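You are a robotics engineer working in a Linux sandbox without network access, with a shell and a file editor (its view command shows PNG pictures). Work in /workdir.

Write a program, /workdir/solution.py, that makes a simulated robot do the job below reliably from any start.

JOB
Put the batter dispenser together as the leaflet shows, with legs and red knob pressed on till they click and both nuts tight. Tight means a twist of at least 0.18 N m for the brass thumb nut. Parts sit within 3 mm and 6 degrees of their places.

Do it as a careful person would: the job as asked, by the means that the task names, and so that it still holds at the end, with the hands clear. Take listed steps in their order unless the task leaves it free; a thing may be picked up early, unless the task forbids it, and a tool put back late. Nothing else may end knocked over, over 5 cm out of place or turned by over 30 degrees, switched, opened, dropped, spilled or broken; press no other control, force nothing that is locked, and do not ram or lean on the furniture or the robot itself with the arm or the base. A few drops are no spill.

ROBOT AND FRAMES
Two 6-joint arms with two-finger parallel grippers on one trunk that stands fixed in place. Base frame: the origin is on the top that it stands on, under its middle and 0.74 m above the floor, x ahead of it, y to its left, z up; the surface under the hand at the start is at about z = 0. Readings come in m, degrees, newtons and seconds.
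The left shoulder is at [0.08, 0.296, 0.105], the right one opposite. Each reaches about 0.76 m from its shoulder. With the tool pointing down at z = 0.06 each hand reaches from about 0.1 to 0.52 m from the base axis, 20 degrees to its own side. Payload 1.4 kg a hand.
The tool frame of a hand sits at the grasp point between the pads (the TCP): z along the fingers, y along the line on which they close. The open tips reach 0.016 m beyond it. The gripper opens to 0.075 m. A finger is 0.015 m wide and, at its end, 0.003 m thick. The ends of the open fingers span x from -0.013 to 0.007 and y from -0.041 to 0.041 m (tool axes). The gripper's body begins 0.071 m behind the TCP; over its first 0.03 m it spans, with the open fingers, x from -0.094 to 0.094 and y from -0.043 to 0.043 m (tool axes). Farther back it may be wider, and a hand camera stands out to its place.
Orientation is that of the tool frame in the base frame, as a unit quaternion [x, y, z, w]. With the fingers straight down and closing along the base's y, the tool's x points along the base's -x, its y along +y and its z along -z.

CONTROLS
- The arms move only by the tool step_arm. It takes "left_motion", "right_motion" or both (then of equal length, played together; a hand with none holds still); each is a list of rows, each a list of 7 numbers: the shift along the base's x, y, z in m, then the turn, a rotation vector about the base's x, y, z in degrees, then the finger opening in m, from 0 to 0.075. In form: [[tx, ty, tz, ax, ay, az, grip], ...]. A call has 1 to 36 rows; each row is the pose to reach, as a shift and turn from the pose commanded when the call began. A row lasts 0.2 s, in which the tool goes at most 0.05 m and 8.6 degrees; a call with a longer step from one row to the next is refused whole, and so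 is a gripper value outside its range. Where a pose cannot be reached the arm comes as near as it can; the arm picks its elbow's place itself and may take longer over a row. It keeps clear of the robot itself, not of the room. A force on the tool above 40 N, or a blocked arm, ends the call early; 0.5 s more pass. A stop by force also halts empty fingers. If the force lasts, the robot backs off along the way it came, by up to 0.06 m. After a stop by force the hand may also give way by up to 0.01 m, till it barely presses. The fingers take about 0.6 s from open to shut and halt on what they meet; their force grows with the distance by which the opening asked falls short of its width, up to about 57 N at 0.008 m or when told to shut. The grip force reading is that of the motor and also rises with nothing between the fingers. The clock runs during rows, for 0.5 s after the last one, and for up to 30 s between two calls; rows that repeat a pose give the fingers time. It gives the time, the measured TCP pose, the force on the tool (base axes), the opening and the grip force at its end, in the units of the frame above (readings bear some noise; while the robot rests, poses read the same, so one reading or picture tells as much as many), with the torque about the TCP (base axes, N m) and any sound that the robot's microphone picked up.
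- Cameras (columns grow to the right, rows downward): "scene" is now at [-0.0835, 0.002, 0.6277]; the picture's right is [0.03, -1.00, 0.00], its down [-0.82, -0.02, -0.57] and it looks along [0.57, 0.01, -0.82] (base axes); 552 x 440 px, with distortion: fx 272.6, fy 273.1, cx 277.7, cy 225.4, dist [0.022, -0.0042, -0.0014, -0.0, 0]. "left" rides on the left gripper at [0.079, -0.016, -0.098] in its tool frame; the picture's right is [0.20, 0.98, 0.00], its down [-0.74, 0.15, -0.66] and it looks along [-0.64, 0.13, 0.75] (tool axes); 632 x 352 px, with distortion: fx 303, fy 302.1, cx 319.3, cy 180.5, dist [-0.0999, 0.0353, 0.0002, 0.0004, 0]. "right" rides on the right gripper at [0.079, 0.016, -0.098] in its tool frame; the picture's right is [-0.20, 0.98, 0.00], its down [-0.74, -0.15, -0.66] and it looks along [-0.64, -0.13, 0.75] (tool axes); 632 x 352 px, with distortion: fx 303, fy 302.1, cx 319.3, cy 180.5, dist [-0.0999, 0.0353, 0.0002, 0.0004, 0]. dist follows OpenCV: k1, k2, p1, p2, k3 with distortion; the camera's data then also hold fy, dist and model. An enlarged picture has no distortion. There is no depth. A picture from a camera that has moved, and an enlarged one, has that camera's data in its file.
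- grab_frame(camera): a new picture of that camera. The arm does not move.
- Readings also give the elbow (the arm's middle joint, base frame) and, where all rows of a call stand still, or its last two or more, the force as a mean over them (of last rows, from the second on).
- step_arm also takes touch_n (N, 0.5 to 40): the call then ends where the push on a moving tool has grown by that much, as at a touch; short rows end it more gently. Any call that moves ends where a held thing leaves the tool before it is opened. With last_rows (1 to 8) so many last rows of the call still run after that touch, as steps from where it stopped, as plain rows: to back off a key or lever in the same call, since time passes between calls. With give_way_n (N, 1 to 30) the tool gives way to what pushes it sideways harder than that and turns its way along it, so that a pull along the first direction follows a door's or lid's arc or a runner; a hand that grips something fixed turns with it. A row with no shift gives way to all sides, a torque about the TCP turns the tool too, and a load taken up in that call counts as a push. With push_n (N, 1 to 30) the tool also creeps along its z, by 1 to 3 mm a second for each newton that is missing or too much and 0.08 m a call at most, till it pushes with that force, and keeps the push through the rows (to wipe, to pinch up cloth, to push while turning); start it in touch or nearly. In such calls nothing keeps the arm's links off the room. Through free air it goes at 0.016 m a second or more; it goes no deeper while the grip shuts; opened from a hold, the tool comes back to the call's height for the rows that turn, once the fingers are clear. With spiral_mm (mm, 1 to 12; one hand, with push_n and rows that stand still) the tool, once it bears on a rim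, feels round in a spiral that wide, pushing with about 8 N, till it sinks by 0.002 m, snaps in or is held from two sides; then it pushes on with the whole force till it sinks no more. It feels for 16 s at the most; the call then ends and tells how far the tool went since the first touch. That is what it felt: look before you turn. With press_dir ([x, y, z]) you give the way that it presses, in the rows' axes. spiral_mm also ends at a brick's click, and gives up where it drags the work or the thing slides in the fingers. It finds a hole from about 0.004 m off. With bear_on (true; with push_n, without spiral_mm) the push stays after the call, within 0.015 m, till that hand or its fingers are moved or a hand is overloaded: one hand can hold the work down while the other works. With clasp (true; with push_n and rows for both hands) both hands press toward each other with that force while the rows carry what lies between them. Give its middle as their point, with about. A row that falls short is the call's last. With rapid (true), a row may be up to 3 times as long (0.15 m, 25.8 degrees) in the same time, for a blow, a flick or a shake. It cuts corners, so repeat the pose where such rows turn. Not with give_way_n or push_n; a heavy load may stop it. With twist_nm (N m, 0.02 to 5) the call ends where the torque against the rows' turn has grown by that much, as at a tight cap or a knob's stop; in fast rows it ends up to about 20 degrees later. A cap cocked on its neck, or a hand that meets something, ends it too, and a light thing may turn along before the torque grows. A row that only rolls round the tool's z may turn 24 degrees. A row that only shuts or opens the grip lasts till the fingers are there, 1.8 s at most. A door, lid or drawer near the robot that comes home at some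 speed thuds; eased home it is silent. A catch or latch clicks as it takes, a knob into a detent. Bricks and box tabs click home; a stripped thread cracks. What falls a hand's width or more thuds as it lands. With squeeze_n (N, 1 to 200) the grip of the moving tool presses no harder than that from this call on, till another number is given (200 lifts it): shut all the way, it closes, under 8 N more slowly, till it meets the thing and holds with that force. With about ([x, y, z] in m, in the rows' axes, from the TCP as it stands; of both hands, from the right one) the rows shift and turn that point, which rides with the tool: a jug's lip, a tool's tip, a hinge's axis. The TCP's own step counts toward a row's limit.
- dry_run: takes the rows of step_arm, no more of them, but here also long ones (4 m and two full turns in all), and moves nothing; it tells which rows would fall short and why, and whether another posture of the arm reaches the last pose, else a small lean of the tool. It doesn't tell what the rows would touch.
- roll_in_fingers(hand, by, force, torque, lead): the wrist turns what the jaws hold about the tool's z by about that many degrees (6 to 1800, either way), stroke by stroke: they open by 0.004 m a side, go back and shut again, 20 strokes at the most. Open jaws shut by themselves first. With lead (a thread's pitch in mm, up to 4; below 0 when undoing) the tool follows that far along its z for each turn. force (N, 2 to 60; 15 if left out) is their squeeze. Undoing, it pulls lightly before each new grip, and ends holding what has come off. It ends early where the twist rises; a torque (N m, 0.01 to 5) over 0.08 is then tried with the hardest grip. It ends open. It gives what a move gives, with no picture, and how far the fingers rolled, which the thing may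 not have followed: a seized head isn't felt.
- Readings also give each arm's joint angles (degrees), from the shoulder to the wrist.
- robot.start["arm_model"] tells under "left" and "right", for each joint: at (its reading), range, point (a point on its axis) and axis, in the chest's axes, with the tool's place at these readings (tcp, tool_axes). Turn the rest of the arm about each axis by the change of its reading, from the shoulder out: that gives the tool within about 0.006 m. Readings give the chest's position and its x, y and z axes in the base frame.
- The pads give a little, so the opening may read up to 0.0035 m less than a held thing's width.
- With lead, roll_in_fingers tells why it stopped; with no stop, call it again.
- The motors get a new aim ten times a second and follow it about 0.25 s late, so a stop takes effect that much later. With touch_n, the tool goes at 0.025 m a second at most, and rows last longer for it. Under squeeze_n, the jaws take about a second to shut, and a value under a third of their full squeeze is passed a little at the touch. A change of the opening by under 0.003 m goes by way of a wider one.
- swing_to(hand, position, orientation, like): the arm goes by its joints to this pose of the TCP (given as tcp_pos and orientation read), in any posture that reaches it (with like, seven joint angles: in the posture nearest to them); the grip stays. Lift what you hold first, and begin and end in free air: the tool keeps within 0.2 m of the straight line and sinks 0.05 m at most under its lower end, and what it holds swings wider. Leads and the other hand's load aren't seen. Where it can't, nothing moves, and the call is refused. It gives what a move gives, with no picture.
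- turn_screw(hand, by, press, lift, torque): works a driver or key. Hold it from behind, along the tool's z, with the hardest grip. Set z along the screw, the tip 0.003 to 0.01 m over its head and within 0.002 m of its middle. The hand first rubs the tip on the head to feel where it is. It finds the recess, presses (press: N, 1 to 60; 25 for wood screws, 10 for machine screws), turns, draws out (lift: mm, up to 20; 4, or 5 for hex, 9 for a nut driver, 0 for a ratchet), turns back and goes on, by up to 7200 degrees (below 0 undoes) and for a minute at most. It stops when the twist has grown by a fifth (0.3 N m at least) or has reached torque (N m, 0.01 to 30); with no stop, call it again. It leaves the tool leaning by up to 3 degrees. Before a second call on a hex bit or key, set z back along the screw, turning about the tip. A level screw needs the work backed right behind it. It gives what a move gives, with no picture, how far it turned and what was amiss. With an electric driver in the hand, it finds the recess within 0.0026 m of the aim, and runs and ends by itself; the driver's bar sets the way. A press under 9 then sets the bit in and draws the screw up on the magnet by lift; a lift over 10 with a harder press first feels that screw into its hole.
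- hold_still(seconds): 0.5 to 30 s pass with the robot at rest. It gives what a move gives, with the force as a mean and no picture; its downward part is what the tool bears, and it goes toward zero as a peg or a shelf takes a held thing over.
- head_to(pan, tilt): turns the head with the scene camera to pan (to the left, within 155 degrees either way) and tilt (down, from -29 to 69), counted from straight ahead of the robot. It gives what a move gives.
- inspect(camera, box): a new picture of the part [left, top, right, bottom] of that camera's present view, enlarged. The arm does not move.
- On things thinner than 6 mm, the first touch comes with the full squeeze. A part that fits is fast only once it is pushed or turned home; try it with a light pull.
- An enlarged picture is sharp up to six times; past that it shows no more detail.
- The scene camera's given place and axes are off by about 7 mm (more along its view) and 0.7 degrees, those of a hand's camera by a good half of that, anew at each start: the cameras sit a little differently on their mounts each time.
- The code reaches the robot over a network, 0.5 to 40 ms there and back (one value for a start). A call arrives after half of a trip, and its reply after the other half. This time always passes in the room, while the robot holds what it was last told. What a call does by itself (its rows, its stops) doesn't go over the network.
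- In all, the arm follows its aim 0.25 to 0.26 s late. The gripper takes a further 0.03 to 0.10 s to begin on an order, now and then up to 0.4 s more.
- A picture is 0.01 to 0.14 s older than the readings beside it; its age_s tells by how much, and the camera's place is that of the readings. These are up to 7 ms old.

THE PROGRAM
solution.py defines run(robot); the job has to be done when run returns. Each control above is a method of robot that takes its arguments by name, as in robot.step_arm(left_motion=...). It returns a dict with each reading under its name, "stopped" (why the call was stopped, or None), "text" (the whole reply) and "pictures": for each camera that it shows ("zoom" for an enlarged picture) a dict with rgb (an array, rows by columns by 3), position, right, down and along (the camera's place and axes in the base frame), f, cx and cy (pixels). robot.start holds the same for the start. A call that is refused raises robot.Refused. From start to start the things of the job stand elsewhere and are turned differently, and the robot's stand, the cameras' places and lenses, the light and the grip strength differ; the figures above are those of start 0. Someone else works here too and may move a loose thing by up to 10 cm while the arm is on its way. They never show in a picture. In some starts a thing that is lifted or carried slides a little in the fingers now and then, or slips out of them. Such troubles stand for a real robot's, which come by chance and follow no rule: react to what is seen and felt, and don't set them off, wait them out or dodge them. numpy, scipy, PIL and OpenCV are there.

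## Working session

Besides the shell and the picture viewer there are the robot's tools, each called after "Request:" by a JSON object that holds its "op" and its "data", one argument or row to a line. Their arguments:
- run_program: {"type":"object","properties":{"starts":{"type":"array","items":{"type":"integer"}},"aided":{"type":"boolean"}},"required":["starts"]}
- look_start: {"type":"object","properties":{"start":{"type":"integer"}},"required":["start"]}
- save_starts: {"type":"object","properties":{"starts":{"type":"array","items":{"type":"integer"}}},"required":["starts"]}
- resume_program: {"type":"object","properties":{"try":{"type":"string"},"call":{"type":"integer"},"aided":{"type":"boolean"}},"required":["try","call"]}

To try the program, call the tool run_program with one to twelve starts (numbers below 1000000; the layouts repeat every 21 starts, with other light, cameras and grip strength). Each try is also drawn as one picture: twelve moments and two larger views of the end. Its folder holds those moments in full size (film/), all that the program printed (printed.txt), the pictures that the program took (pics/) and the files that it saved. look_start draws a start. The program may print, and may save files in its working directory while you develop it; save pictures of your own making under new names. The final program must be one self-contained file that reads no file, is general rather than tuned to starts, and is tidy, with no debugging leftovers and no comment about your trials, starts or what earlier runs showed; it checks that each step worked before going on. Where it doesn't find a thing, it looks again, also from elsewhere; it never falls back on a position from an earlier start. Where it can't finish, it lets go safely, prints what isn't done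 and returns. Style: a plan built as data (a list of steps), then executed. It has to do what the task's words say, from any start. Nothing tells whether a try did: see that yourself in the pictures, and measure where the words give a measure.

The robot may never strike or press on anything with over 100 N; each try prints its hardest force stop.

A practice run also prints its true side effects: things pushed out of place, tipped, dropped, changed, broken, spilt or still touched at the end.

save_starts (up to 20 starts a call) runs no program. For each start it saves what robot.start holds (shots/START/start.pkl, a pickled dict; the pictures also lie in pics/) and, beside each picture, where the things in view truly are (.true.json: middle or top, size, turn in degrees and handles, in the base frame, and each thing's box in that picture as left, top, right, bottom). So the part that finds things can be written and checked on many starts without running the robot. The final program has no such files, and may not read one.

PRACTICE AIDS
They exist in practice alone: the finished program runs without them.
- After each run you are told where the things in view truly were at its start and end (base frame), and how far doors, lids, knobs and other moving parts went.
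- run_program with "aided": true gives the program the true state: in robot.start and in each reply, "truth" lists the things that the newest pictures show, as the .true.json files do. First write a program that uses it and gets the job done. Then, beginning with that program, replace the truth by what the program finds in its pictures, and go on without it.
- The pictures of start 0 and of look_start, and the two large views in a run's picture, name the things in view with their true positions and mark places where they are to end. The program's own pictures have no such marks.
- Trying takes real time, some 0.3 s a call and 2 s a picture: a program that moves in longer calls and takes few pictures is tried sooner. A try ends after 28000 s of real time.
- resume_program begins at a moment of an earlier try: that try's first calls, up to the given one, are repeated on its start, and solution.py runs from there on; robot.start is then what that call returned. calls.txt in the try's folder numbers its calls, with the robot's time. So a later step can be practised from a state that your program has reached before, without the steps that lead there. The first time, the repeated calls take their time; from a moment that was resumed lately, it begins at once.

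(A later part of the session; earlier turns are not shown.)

```bash
cd /workdir && cat src/70_survey.py src/78_measure.py
```

```text
# ---------------------------------------------------------------- finding things

# Colours as bounds on brightness, red over green and green over blue (logarithms, less the table's).
COLOURS = {
    "red": ((-9, 0.4, -9), (9, 9, 9)),
    "brass": ((-9, -0.05, 0.3), (9, 0.35, 9)),
    "teal": ((-9, -9, -9), (9, -0.4, 9)),
    "grey": ((-0.65, -0.3, -0.5), (9, -0.075, -0.1)),
    "steel": ((-9, -0.3, -0.6), (9, 0.1, -0.08)),
    "dark": ((-9, -0.3, -9), (-0.6, 0.2, 0.25)),
}
# How a thing shows from above: a band of colour round a short line, at some height (millimetres).
Mark = namedtuple("Mark", "colour height line inner outer turns width")
MARKS = {
    "base": Mark("grey", 10, 0, 0, 85, ROUND, 250),
    "block": Mark("red", 27, 0, 0, 9, ROUND, 360),
    "rest": Mark("teal", 25, 0, 0, 40, (0,), 260),
    "ring": Mark("dark", 8, 0, 52, 63, ROUND, 200),
    "cup": Mark("grey", 20, 0, 0, 28, (0,), 100),
    "bar": Mark("dark", 7, 62, 0, 10, (-7, 0, 7), 190),
    "nut": Mark("brass", 9, 0, 0, 12, (0,), 70),
    "knob": Mark("red", 14, 0, 0, 14, (0,), 70),
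    "funnel": Mark("steel", 5, 0, 0, 60, ROUND, 320),
}
CELL = 2.5 * MM
GRID = np.stack(np.meshgrid(np.arange(-0.04, 0.72, CELL), np.arange(-0.8, 0.8, CELL), indexing="ij"), axis=2)
LEGS_IN_BLOCK = [pose([x * MM, 0, 10 * MM]) for x in BLOCK_HOLES[:3]]
PLUNGER_IN_BLOCK = pose([BLOCK_HOLES[3] * MM, 0, 4 * MM])
COUNT = {"leg": 3, "nut": 2}
TOPPLING = ("nut", "bar")
LEANS = [rz(a) @ ry(tilt) for tilt, step in ((0, 360), (14, 60), (28, 30), (42, 20), (56, 15), (75, 20), (95, 20))
         for a in range(0, 360, step)]
ON_TABLE = doubt((15, 15, 5), (0.5, 0.5, 8))
NOOKS = np.array(list(product(np.arange(0.02, 0.65, 0.025), np.arange(-0.7, 0.71, 0.025), [0.01])))
SEEN, FOUND = 0.36, 0.42


def from_above(view, height):
    """The view's colours on the level grid at a height; NaN where the view doesn't reach."""
    c = apply(inv(view.T), np.dstack([GRID, np.full(GRID.shape[:2], height)]))
    uv = np.where(c[..., 2:] > 0.02, view.pixel(c), -9).astype(np.float32)
    r, g, b = cv2.split(np.log(view.rgb.astype(np.float32) + 8))
    return cv2.remap(np.dstack([(r + g + b) / 3, r - g, g - b]), uv[..., 0], uv[..., 1], cv2.INTER_LINEAR,
                     borderValue=(np.nan,) * 3)


def bare_table(view, blockers):
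    """The table's colour, from the free spots nearest to its middle; None if the view shows too few."""
    points = np.pad(GRID[::8, ::8].reshape(-1, 2), ((0, 0), (0, 1)), constant_values=MM)
    colours, away = from_above(view, 0)[::8, ::8].reshape(-1, 3), points - [0.32, 0, 0]
    free = ~np.isnan(colours[:, 0]) & (abs(away) < [0.3, 0.65, 1]).all(1)
    for s in blockers:
        free[free] = ~s.hides(points[free], view.T[:3, 3])
    nearest = np.argsort(norm(away[free], axis=1))[:free.sum() // 2]
    return np.median(colours[free][nearest], axis=0) if len(nearest) > 15 else None


def likeness(view, mark, bare):
    """How much each cell of the grid looks like the middle of a mark, and at which turn."""
    colours = from_above(view, mark.height * MM) - bare
    low, high = COLOURS[mark.colour]
    mask = ((colours > low) & (colours < high)).all(2).astype(np.float32)
    ticks = np.arange(-50, 51) * CELL / MM
    turns, maps = range(0, 180, 10) if mark.line else (0,), []
    for turn in turns:
        x, y = np.moveaxis(np.stack(np.meshgrid(ticks, ticks, indexing="ij"), axis=2) @ rz(turn)[:2, :2], 2, 0)
        d = np.hypot((abs(x) - mark.line).clip(0), y)
        out = np.maximum(d - mark.outer, mark.inner - d)
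        band, flank = out <= 0, (out > 5 + mark.outer / 6) & (out < 18 + mark.outer / 6)
        maps.append(cv2.filter2D(mask, -1, band / band.sum() - flank / flank.sum()))
    return np.max(maps, axis=0), np.array(turns)[np.argmax(maps, axis=0)]


def surroundings(view, bare):
    """How much of what lies round each cell of the grid is bare table."""
    return cv2.blur((abs(from_above(view, 0) - bare) < (0.45, 0.12, 0.15)).all(2).astype(np.float32), (81, 81))


def hidden(point, eye, blockers):
    return any(s.hides(np.array([point]), eye)[0] for s in blockers)


def shown(view, points, blockers, far):
    """Which of the points lie in plain view, with some room round them, no farther off than `far`."""
    eye, c = view.T[:3, 3], apply(inv(view.T), points)
    uv = view.pixel(c)
    plain = (c[:, 2] > 0.02) & (norm(c, axis=1) < far) & (uv > 20).all(1) & (uv < view.size - 20).all(1)
    for s, turn in product(blockers, (0, 120, 240)):
        plain[plain] = ~s.hides(points[plain] + 0.012 * rz(turn)[0], eye)
    return plain


def find_turned(view, solids, guesses, cover, reach, blockers):
    """Finds something that may be turned any way: first its place, then, from there, its turn again.
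    Returns None if it is not there, or too much of it is hidden to tell."""
    sight = view.locate(solids, guesses, cover, reach, blockers, tries=5)
    if len(guesses) == len(ROUND) and sight.score > 0.25:
        sight = view.best_turn(solids, sight, cover, blockers)
    shown, whole = (len(view.outline(solids, sight.T, b).point) for b in (blockers, ()))
    return sight if sight.score > FOUND and shown > 0.45 * whole else None


def find_lying(view, part, T, cover, reach, blockers):
    """Tries each way in which a part may lie near pose T; returns the likeliest kind and its sight."""
    kinds = [part] + [kind for kind in FALLEN if kind.startswith(part)]
    sights = {kind: find_turned(view, SHAPES[kind], turned(T, ROUND if "rim" in kind else MARKS[part].turns), cover,
                                reach, blockers) for kind in kinds}
    return max(sights.items(), key=lambda item: item[1].score + 0.04 * (item[0] == part) if item[1] else 0)


def find_leaning(view, point, blockers):
    """Finds the funnel on the table, on the line of sight to a point, however it leans: first its round
    body, then the turn of its handle. Returns its pose, or None."""
    middle = pose(0.07 * UP)
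    solids, cover = moved(SHAPES["funnel"], inv(middle)), doubt(3, 3)

    def grounded(T):
        lowest = ((solids[0].p - [0, middle[2, 3]]) @ [-norm(T[:2, 2]), T[2, 2]]).min()
        return pose(view.floor(T, -lowest)[:3, 3], T[:3, :3])

    guesses = [grounded(pose(point, R)) for R in LEANS]
    sights = []
    for start, _ in view.shrunk(2).places(solids[:1], guesses, 0.05, blockers, 24):
        for reaches in ((10, 7, 5), (4, 3, 2)):
            start = grounded(start)
            sight = view.refine(solids[:1], start, start, doubt(3, 5), blockers, reaches)
            start = sight.T
        sights.append(sight)
    sights.sort(key=lambda s: -view.evidence(solids[:1], s.T, blockers))
    sight = max((view.best_turn(solids, s, cover, blockers) for s in sights[:3]),
                key=lambda s: view.evidence(solids, s.T, blockers))
    return Sight(grounded(sight.T) @ inv(middle), sight.score, None)


class Survey:
    """Keeps the table's list of things up to date."""

    def __init__(self, table):
        self.table, self.head = table, table.rig.head

    def missing(self, kinds):
        return [kind for kind in kinds if sum(t.sure for t in self.table.all(kind)) < COUNT.get(kind, 1)]

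    def glance(self):
        self.sweep(self.head, self.head.turn(0))

    def update(self, wanted):
        """Looks over the table, and with the hands' cameras too while some of the wanted things are missing."""
        table = self.table
        ready = [arm for arm in table.rig.arms if arm.records]
        for arm in ready:
            if self.missing(wanted):
                self.sweep(arm, arm.whole())
        if ready and not self.missing(wanted):
            return
        for arm in table.rig.arms:
            table.park(arm)
        nooks = unseen = NOOKS[gaps(np.pad(NOOKS, ((0, 0), (0, 1))), table.blockers(self.head)) > 0.015]
        for pan in (0, 35, -35):
            view = self.head.turn(pan)
            self.sweep(self.head, view)
            if not self.missing([*MARKS, *wanted]):
                return
            unseen = unseen[~shown(view, unseen, table.blockers(self.head), 1.2)]
        for points, arm in product((unseen, nooks), ready[::-1]):
            self.search(arm, points[points[:, 1] * arm.side > -0.05], wanted)

    def search(self, arm, points, wanted):
        """Takes a hand's camera round until it has seen the points of the table, the largest patches first."""
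        table = self.table
        while len(points) and self.missing(wanted):
            apart = norm(points[:, None] - points, axis=2)
            i = (apart < 0.12).sum(1).argmax()
            point, points = points[i], points[apart[i] > 0.04]
            found = viewpoints(arm, point, (0, 40, -40, 80, -80, 120, -120), (0, 35, -35), (0.4, 0.3, 0.23))
            q = next((q for q in found if has_view(table, arm, q, point)), None)
            if q is not None:
                table.go(arm, q)
                view = arm.whole()
                self.sweep(arm, view)
                points = points[~shown(view, points, table.blockers(arm), 0.55)]
        table.park(arm)

    def sweep(self, camera, view):
        """Notes which things have left their places in this view, and looks for those that are missing."""
        table = self.table
        bare = bare_table(view, table.blockers(camera))
        for kind, mark in MARKS.items():
            standing = [t for t in table.all(kind, False) if t.sure and all(t is not a.held for a in table.rig.arms)]
            if bare is None or not (standing and camera is self.head or self.missing([kind])):
                continue
            like, turns = likeness(view, mark, bare)
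            for thing in standing if camera is self.head else ():
                self.confirm(view, thing, like)
            blockers = table.blockers(camera)
            likely = (like > 0.22) & (surroundings(view, bare) > 0.15)
            peaks = np.argwhere(likely & (like >= cv2.dilate(like, np.ones((13, 13), np.uint8))))
            spots = [(np.r_[GRID[i, j], mark.height * MM], turns[i, j])
                     for i, j in sorted(peaks, key=lambda p: -like[p[0], p[1]])[:40]]
            for point, turn in [s for s in spots if not hidden(s[0], view.T[:3, 3], blockers)][:6]:
                if self.missing([kind]) and all(norm(t.T[:2, 3] - point[:2]) > 0.02 for t in table.all(kind) if t.sure):
                    self.examine(camera, kind, point, turn)

    def confirm(self, view, thing, like):
        """Notes that a loose thing has gone if its mark is plainly missing from its place."""
        table = self.table
        group = table.group(thing)
        unmarked = thing.kind == "funnel" or thing.kind == "block" and not any(t.kind == "plunger" for t in group)
        if unmarked or thing.T[2, 3] > 0.005:
            return
        point = (thing.T @ PLUNGER_IN_BLOCK if thing.kind == "block" else thing.T)[:3, 3] + 0.02 * UP
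        uv = view.pixel(apply(inv(view.T), point))
        blockers = table.blockers(self.head, group)
        sides = [point + MARKS[thing.part].outer * MM * rz(a)[0] for a in (0, 90, 180, 270)]
        if (uv < 10).any() or (uv > view.size - 10).any() or any(hidden(p, view.T[:3, 3], blockers) for p in sides):
            return
        near = norm(GRID - point[:2], axis=2) < (0.06 if thing.kind == "rest" else 0.012)
        if near.any() and like[near].max() < 0.2:
            table.miss(thing)

    def examine(self, camera, kind, point, turn):
        """Takes a close look at a spot and lists the thing if it is there."""
        if kind == "funnel":
            return self.find_dropped_funnel(camera, point)
        table, mark = self.table, MARKS[kind]
        view = camera.look(point, mark.width * MM)
        gone = sorted((t for t in table.all(kind) if not t.sure), key=lambda t: norm(t.T[:3, 3] - point))
        group = table.group(gone[0]) if gone else [Thing(kind, pose(), kind == "base")]
        thing, origin = group[0], pose([-BLOCK_HOLES[3] * MM * (kind == "block"), 0, 0])
        solids = [s.moved(inv(thing.T)) for t in group if t.kind != "funnel" or t.fitted for s in t.solids()]
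        laden = kind == "rest" and (len(group) > 1 or not table.all("funnel"))
        if kind == "block" and not gone:
            solids += moved(SHAPES["plunger"], PLUNGER_IN_BLOCK)
        elif laden:
            solids += SHAPES["funnel"][:1]
        start, blockers = pose(point * [1, 1, 0], rz(turn)), table.blockers(camera)
        reach = 0.012 + mark.outer * MM * (1 if kind == "rest" else 0.15)
        if gone and kind in TOPPLING:
            thing.kind, sight = find_lying(view, kind, start, ON_TABLE, reach, blockers)
        else:
            sight = find_turned(view, moved(solids, origin), turned(start, mark.turns), ON_TABLE, reach, blockers)
        if not sight:
            return
        move = view.floor(sight.T) @ origin @ inv(thing.T)
        for t in group:
            t.T, t.sure, t.strayed = move @ t.T, True, bool(gone)
        if not gone:
            table.things.append(thing)
        if kind == "base" and not gone:
            self.level_head(view, sight, thing.T)
        elif kind == "block" and not gone:
            table.things += [Thing("plunger", thing.T @ PLUNGER_IN_BLOCK)]
            table.things += [Thing("leg", thing.T @ T) for T in LEGS_IN_BLOCK]
            self.find_leaflet()
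        elif laden and not self.find_funnel(camera, thing):
            table.miss(thing)
        elif kind == "rest" and self.missing(["funnel"]):
            self.find_funnel(camera, thing)

    def level_head(self, view, sight, T):
        """Corrects the scene camera's pose so that the base stands level on the table."""
        cover = carried(doubt((5, 5, 7), 0.5), inv(sight.T) @ view.T)
        free = doubt((100, 100, 0.3), (0.05, 0.05, 10))
        gain = cover @ np.linalg.inv(cover + free + np.linalg.inv(sight.info) * 4)
        step = sight.T @ twist(gain @ untwist(inv(sight.T) @ T)) @ inv(sight.T)
        self.head.error = inv(self.head.given) @ step @ view.T
        self.table.all("base")[0].T = pose((step @ sight.T)[:3, 3] * [1, 1, 0], T[:3, :3])

    def find_funnel(self, camera, rest):
        """Finds which way the funnel is turned on its rest; tells whether it is there."""
        table = self.table
        view = camera.look(rest.T[:3, 3] + 0.09 * UP, 0.3)
        cover = doubt(5, (1, 1, 8))
        blockers = table.blockers(camera, table.all("funnel"))
        sight = find_turned(view, SHAPES["funnel"], turned(rest.T, ROUND), cover, 0.006, blockers)
        if sight:
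            table.things = [t for t in table.things if t.kind != "funnel"]
            table.things.append(Thing("funnel", pose(rest.T[:3, 3], rz(heading(sight.T[:3, 0])))))
        return bool(sight)

    def find_dropped_funnel(self, camera, point):
        for funnel in self.table.all("funnel", False):
            view = camera.look(point, MARKS["funnel"].width * MM)
            sight = find_leaning(view, point, self.table.blockers(camera))
            if sight.score > FOUND:
                funnel.T, funnel.sure = sight.T, True

    def find_leaflet(self):
        """The leaflet stands somewhere behind the block, facing the robot."""
        table = self.table
        behind = table.all("block")[0].T[:3, 3] + [0.18, 0.07, 0]
        view = self.head.look(behind + 0.1 * UP, 0.8)
        guesses = [pose(behind + [0, y, 0], rz(-90 + turn)) for y in (-0.1, 0, 0.1) for turn in (-5, 0, 5)]
        sight = view.locate(SHAPES["leaflet"], guesses, doubt((60, 60, 5), (0.5, 0.5, 5)), 0.07, tries=6)
        if sight.score > SEEN:
            table.things = [t for t in table.things if t.kind != "leaflet"] + [Thing("leaflet", view.floor(sight.T))]


# ---------------------------------------------------------------- measuring at close range

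FAINT, PLAIN = 0.3, 0.45
SLIPS = [(12, 0), (0, 10), (0, -10), (0, 20), (0, -20)]  # millimetres downward, degrees about the jaws' line
Look = namedtuple("Look", "camera view blur")


def post_watcher(table, arm, point, poses):
    """Sends the other arm to where its camera sees a point from the side while this one works there."""
    watcher, others = table.rig.other(arm), [arm.solve(T) for T in poses]
    across = np.cross(unit(point - arm.pose()[:3, 3]), UP)

    def worth(q):
        ray = point - (watcher.frames(q)[3] @ watcher.mount)[:3, 3]
        return abs(unit(ray) @ unit(across)) - norm(ray) - abs(unit(ray)[2] + 0.5)

    found = sorted(viewpoints(watcher, point, range(-90, 91, 15), (0, 35, -35, 70, -70)), key=worth, reverse=True)
    for q in found[:200]:
        if has_view(table, watcher, q, point, others):
            table.go(watcher, q)
            return [watcher]
    return []


def anchored(table, cameras, anchors, point, width):
    """Views whose poses are corrected by where they show the anchors, with the doubt left in each."""
    solids, looks = [s for t in anchors for s in t.solids()], []
    play = 0.7 if anchors[0].fitted else 10
    for camera in cameras:
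        view, fixed = camera.look(point, width), camera is table.rig.head
        cover = doubt(2, 0.25, view.T[:3, 3]) if fixed else doubt(3, 0.7, view.T[:3, 3])
        cover = cover + doubt((play, play, 0.7), (0.3, 0.3, 1), anchors[0].T[:3, 3])
        sight = view.locate(solids, [pose()], cover, 0.014 + 2 * play * MM, table.blockers(camera, anchors))
        if sight.score > SEEN:
            view.T = inv(sight.T) @ view.T
            if not fixed:
                camera.local = inv(sight.T) @ camera.local
            blur = np.linalg.inv(np.linalg.inv(cover) + sight.info) + doubt(0.4 if fixed else 0.25, 0.15, point)
            looks.append(Look(camera, view, blur))
    if not looks:
        raise table.miss(anchors[0])
    return looks


def triangulate(table, thing, looks, cover, holder=None):
    """Finds a thing in several views. The holder's own view tells how it sits in the fingers, the
    others also where the hand is. Returns both corrections, and the best score among the views."""
    T, x, best = thing.T, np.zeros(12), 0
    stray = next((look.blur for look in looks if look.camera is holder), doubt(3, 0.7, T[:3, 3]))
    cover = block_diag(carried(stray, inv(T)) * bool(holder), cover)
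    for camera, view, blur in looks:
        H = np.c_[np.eye(6) * (camera is not holder), np.eye(6)]
        guess = T @ twist(H @ x)
        spread = H @ cover @ H.T + (doubt(0.25, 0.2) if camera is holder else carried(blur, inv(T)))
        guesses = turned(guess, (0, -3, 3) if thing.kind in ("ring", "funnel") else (0,))
        sight = view.locate(SHAPES[thing.kind], guesses, 2 * spread + doubt(0.5, 0.3), 0.015,
                            table.blockers(camera, [thing]))
        if merit_of(sight, guess, 2 * spread + doubt(0.5, 0.3)) > FAINT:
            gain = cover @ H.T @ blurred(sight.info, spread)
            x, cover = x + gain @ untwist(inv(guess) @ sight.T), cover - gain @ H @ cover
            best = max(best, sight.score)
    return twist(x[:6]), twist(x[6:]), best


def measure(table, arm, looks):
    """Finds where the held part is against the anchors. If it isn't plain to see, it may have slipped."""
    def find(mm, degrees):
        grip = pose(-mm * MM * arm.tool()[2, :3], ry(degrees)) @ arm.grip
        part.T = T = arm.tool() @ grip
        play = carried(doubt((2.5, 0.8, 2.5), (0.7, 3.5, 0.7)), inv(grip)) + doubt(0, (0, 0, 1.5))
        stray, slid, score = triangulate(table, part, looks, play, arm)
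        return score, T @ stray @ inv(T) @ arm.local, grip @ slid

    part = arm.held
    found = find(0, 0)
    if found[0] < PLAIN:
        other = max((find(*slip) for slip in SLIPS), key=lambda f: f[0])
        found = other if other[0] > max(found[0] + 0.08, FOUND) else found
    score, arm.local, arm.grip = found
    part.T = arm.tool() @ arm.grip
    return score > 0


def find_standing(table, thing, looks):
    """Where a thing that stands free is against the anchors, or None if it is not seen."""
    _, off, score = triangulate(table, thing, looks, doubt(1.5, 1.5))
    return thing.T @ off if score else None
```

```bash
cd /workdir && cat src/80_skills.py
```

```text
# ---------------------------------------------------------------- taking and leaving parts

ROUND_PARTS = ("cup", "leg", "plunger", "nut", "nut on its head", "knob")
VIEW_WIDTH = {"cup": 0.09, "leg": 0.2, "ring": 0.16, "funnel": 0.2, "plunger": 0.2, "bar": 0.13, "nut": 0.05,
              "knob": 0.05}
ROCKING = [(5, 0), (8, 0), (5, -6), (5, 6), (6, -12), (6, 12), (12, 0)]  # newtons, degrees


def spot(table, arm, thing, point, mm):
    """Finds a thing with the hand's camera, some `mm` from where it is thought to be."""
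    view = arm.look(point, VIEW_WIDTH[thing.part] + 4 * mm * MM)
    group = [thing] if thing.fitted else table.group(thing)
    solids = [s.moved(inv(thing.T)) for t in group for s in t.solids()]
    round_, first = len(group) == 1 and thing.kind in ROUND_PARTS, mm > 5
    leaning, turn = thing.kind == "funnel" and lean(thing.T) > 0.1, min(mm / 2, 5)
    cover = doubt(mm, turn) if leaning else doubt((mm, mm, min(0.6 * mm, 6)), (0.5, 0.5, 0.1 if round_ else turn))
    guesses = turned(thing.T, (0, -8, 8, -16, 16) if first and thing.kind not in ROUND_PARTS else (0,))
    blockers = table.blockers(arm, group)
    sight = view.locate(solids, guesses, cover, 3 * mm * MM, blockers, 5)
    seen = sight.score > (0.47 if mm > 10 else FAINT)
    if first and thing.kind == "ring":
        sight = view.best_turn(solids, sight, cover, blockers)
        seen = sight.score > FOUND and abs(between(thing.T, sight.T)[5]) < 25
    if seen:
        free = [1, 1, 0, leaning, leaning, 1]
        level = thing.T if thing.fitted else shifted(thing.T, between(thing.T, sight.T) * free)
        arm.local, move = level @ inv(sight.T) @ arm.local, level @ inv(thing.T)
        for t in group:
            t.T = move @ t.T
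    return seen


def check_lie(table, arm, thing):
    """Makes sure from near by that a part lies in the way that it seemed to."""
    view = arm.look(thing.T[:3, 3], VIEW_WIDTH[thing.part] + 0.02)
    cover, blockers = doubt((5, 5, 3), (0.5, 0.5, 5)), table.blockers(arm, [thing])
    kind, sight = find_lying(view, thing.part, thing.T, cover, 0.015, blockers)
    if sight and kind != thing.kind:
        thing.kind, thing.T = kind, view.floor(sight.T, thing.T[2, 3])
        raise Setback(f"that is a {kind}")


def holds(arm, kind):
    width = arm.value("gripper_width")
    return abs(width - HANDLING[kind].width) < 0.004 and width > 0.0012


def backed(T, distance):
    return T @ pose(-distance * UP)


def hover(table, arm, thing, grasp):
    """Takes the open hand to where it has a grasp straight ahead."""
    arm.opening, far = HANDLING[thing.kind].opening, 0.045
    while far < 0.13:
        q = arm.solve(backed(thing.T @ grasp, far + 0.015))
        if slack(q) < 5 or table.clearance(arm, [q], arm.opening, [thing])[0][0] < 0.012:
            break
        far += 0.015
    table.reach(arm, backed(thing.T @ grasp, far))


def close_in(table, arm, thing, grasp, passed=False):
    """Brings the open fingers round a thing by sight. Of a rod, little may show from afar; of a bar
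    that is `passed` end on, little from near."""
    needed = (1, 2) if thing.kind in ("leg", "plunger") else (0,) if passed else (0, 1, 2)
    stages = (((7, 10, 18), (0.04,)), ((5,), (0.02, 0.008)), ((2,), (0.003, 0)), ((1.5,), ()))
    for stage, (spreads, backs) in enumerate(stages):
        seen = thing.sure and any(spot(table, arm, thing, (thing.T @ grasp)[:3, 3], mm) for mm in spreads)
        if not thing.sure or stage in needed and not seen:
            raise table.miss(thing)
        for back in backs:
            arm.shift(backed(thing.T @ grasp, back))
        if stage == 0 and thing.strayed and thing.part in TOPPLING and not (passed or thing.fitted):
            check_lie(table, arm, thing)
    arm.settle(thing.T @ grasp)


def grip(table, arm, thing, grasp):
    arm.jaws(0.0)
    if not holds(arm, thing.kind):
        let_go(arm, thing.kind)
        raise table.miss(thing)
    off = untwist(inv(arm.tool()) @ thing.T @ grasp)
    thing.taken_at, arm.held, arm.grip = thing.T, thing, twist(off * [1, 0, 1, 0, 1, 0]) @ inv(grasp)


def take_over(table, giver, hold):
    """Takes a part out of the other hand."""
    thing, grasp = giver.held, pose(R=rz(hold.turns[0])) @ hold.grasp
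    thing.T, giver.held = giver.tool() @ giver.grip, None
    try:
        hover(table, hold.arm, thing, grasp)
        close_in(table, hold.arm, thing, grasp, passed=True)
        grip(table, hold.arm, thing, grasp)
    except Setback:
        giver.held, thing.sure = thing, True
        table.park(hold.arm)
        raise
    let_go(giver, thing.kind)


def let_go(arm, kind):
    arm.jaws(HANDLING[kind].opening)
    arm.held = None
    arm.shift(arm.tool() @ BACK_OFF)


def release(arm):
    arm.held.T = arm.tool() @ arm.grip
    let_go(arm, arm.held.kind)


def height(arm, goal):
    return (arm.tool() @ arm.grip)[2, 3] - goal[2, 3]


def line_up(table, arm, goal, entry, look):
    """Brings the held part down until it is about to enter its place, measuring on the way."""
    for clear in ((0.02, 0.012, 0.008), (0.004, 0.002)):
        if height(arm, goal) < entry + 0.012 and clear[-1] > 0.005:
            continue
        if not measure(table, arm, look()):
            raise Setback(f"the {arm.held.kind} is not seen in the hand")
        for gap in clear:
            if height(arm, goal) > entry + gap or gap < 0.01:
                arm.shift(raised(goal, entry + gap) @ inv(arm.grip))
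    for _ in range(3):
        off = between(arm.tool() @ arm.grip, goal)
        if norm(off[:2]) > 0.8 * MM:
            arm.shift(raised(goal, height(arm, goal)) @ inv(arm.grip))


def enter(arm, goal, entry):
    """Lowers the held part lightly into the mouth of its place. If it lands on the rim instead, it
    rubs round in growing circles. Tells whether it has dropped in."""
    low = raised(arm.aimed(), entry - 0.006 - height(arm, goal))
    arm.glide(low, 0.1)
    landed = arm.tool()
    for radius in (1.8 * MM, 3 * MM, 4.2 * MM):
        if height(arm, goal) < entry - 0.003:
            break
        circle = [pose(radius * rz(a)[:, 0]) @ low for a in range(0, 391, 30)] + [low] * 2
        arm.send([chain(arm.side, arm.solve(T))[3] for T in circle])
    found = between(landed, arm.tool())[:3] * [1, 1, 0]
    if norm(found) > MM:
        arm.glide(pose(found) @ low)
    return height(arm, goal) < entry - 0.003


def press(arm, goal, seat):
    """Lowers the held part home. While it has not come there, it is pressed harder and rocked about
    its foot, since it may sit askew in the fingers."""
    def home(within):
        return arm.rig.clicked() if seat.clicks else height(arm, goal) < within

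    end, foot = raised(arm.aimed(), -height(arm, goal)), pose(goal[:3, 3])
    for beyond in seat.pushes:
        if not home(1.2 * MM):
            arm.glide(raised(end, -beyond * MM), 0.1)
    for force, angle in ROCKING if seat.clicks else ():
        if not home(0) and height(arm, goal) > -0.005:
            arm.bear(shifted(foot, np.r_[0, 0, -0.003, angle * end[:3, 1]]) @ inv(foot) @ end, force)
    return home(3.5 * MM)


def relax(arm):
    """Takes the push off the tool."""
    arm.glide(arm.tool())


def withdraw(arm, goal, clear):
    """Lifts the held part straight up until it is `clear` over its goal."""
    relax(arm)
    arm.shift(raised(arm.tool(), max(clear - height(arm, goal), 0)))


def lay_down(arm, spot):
    """Lowers the held part until the table bears it, at a spot or just as it hangs, and lets go."""
    thing, T = arm.held, arm.tool() @ arm.grip
    if spot is None:
        spot = raised(T, -apply(T, skin(thing.kind))[:, 2].min())
    arm.glide(shifted(arm.aimed(), between(arm.tool(), raised(spot, -0.012) @ inv(arm.grip))), 0.1)
    relax(arm)
    release(arm)
    thing.T = pose(thing.T[:3, 3] * [1, 1, 0] + spot[2, 3] * UP, align(thing.T[:3, 2], spot[:3, 2]) @ thing.T[:3, :3])


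def misplaced(T, goal, margin):
    """Whether a part lies farther from its goal than `margin` times 3 mm or 6 degrees."""
    return norm(between(goal, T)[:3]) > margin * 3 * MM or lean(inv(goal) @ T) > margin * 6


def insert(table, arm, goal, seat, look):
    """Tries once to bring the held part home; tells whether it is there."""
    arm.rig.heard = ""
    for entry in seat.entries:
        line_up(table, arm, goal, entry, look)
        if not enter(arm, goal, entry):
            return False
    if not press(arm, goal, seat):
        return False
    relax(arm)
    if not seat.clicks:
        measure(table, arm, look())
    return seat.clicks or height(arm, goal) < 2.5 * MM and not misplaced(arm.held.T, goal, 2)


# ---------------------------------------------------------------- screwing a nut down

TIGHT = 0.3
THREAD = 6.2 * MM
MOST_TURNS = 10


def widest_swing(table, nut, seated):
    """The arm and grasp that can turn a nut farthest in one stroke, and the angle of that stroke."""
    options, grasps = [], HANDLING["nut"].grasps
    for arm in table.rig.arms:
        turns = heading(nut.T[:3, 3] - shoulder(arm.side)) + np.arange(90, -91, -6)
        ratings = [rate(table, arm, nut, Site(T, 0.004), grasps, turns) for T in (nut.T, seated)]
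        for grasp, merits in zip(grasps, np.min(ratings, axis=0)):
            for run in np.split(np.arange(len(turns)), np.flatnonzero(merits < 0.3)):
                run = turns[run[merits[run] >= 0.3]]
                if len(run) > 4:
                    options.append((arm, pose(R=rz(run[0])) @ grasp, run[0] - run[-1], tilt_of(grasp)))
    if not options:
        raise Setback("no room to turn the nut")
    return max(options, key=lambda o: o[2] - 1.5 * abs(o[3] - 42))[:3]


def screw_down(table, arm, nut, grasp, swing):
    """Turns a nut stroke by stroke, the tilted hand swinging round its axis, until two strokes in a
    row meet the twist of a tight nut. The fingers stand open round the nut before and after."""
    axis, drift = arm.aimed() @ inv(grasp), np.zeros(3)

    def stroke(first, last, **options):
        """Gripping, the hand follows the nut down; open, it keeps well above the bar."""
        shares = np.linspace(first, last, 2 + int(20 * abs(last - first)))
        heights = np.full(len(shares), -MM) if options else 3 * MM * np.minimum(4 * shares, 1)
        poses = [pose(k * drift + z * UP) @ axis @ pose(R=rz(-k * swing)) @ grasp for k, z in zip(shares, heights)]
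        return arm.follow([arm.solve(T) for T in poses], 0.8 if options else 1.0, **options)

    def offset():
        between_pads = pose((arm.tool() @ inv(grasp))[:3, 3])
        view = arm.look(between_pads[:3, 3] + 0.006 * UP, 0.06)
        sight = view.locate(SHAPES["nut"], view.depths(between_pads, 0.005), doubt(3, 0.3), 0.01,
                            table.blockers(arm, [nut]), 5)
        if sight.score < FAINT:
            raise Setback("the nut is not between the fingers")
        return sight.T[:3, 3] - between_pads[:3, 3]

    stroke(0, 1)
    far = offset() + 3 * MM * UP
    stroke(1, 0)
    drift = far - offset()
    torques, tight = [], 0
    for _ in range(int(MOST_TURNS * 360 / swing)):
        off = offset()
        axis = pose(0.8 * off) @ axis
        if norm(off) > 1.2 * MM:
            stroke(0, 0)
        arm.jaws(0.0)
        if not holds(arm, "nut"):
            raise Setback("the fingers have missed the nut")
        stopped = stroke(0, 1, twist_nm=TIGHT)
        torques.append(arm.value("ft_torque")[2])
        tight = tight + 1 if stopped or torques[-1] - min(np.median(torques), 0.15) > TIGHT else 0
        share, now = 1, arm.aimed() @ inv(grasp)
        if stopped:
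            share = np.clip(-wrap(heading((inv(axis) @ now)[:3, 0])) / swing, 0, 1)
            axis = pose(now[:3, 3] - share * drift + MM * UP, axis[:3, :3])
        arm.jaws(HANDLING["nut"].opening)
        if tight == 2:
            return
        stroke(share, 0)
    raise Setback("the nut doesn't get tight")
```

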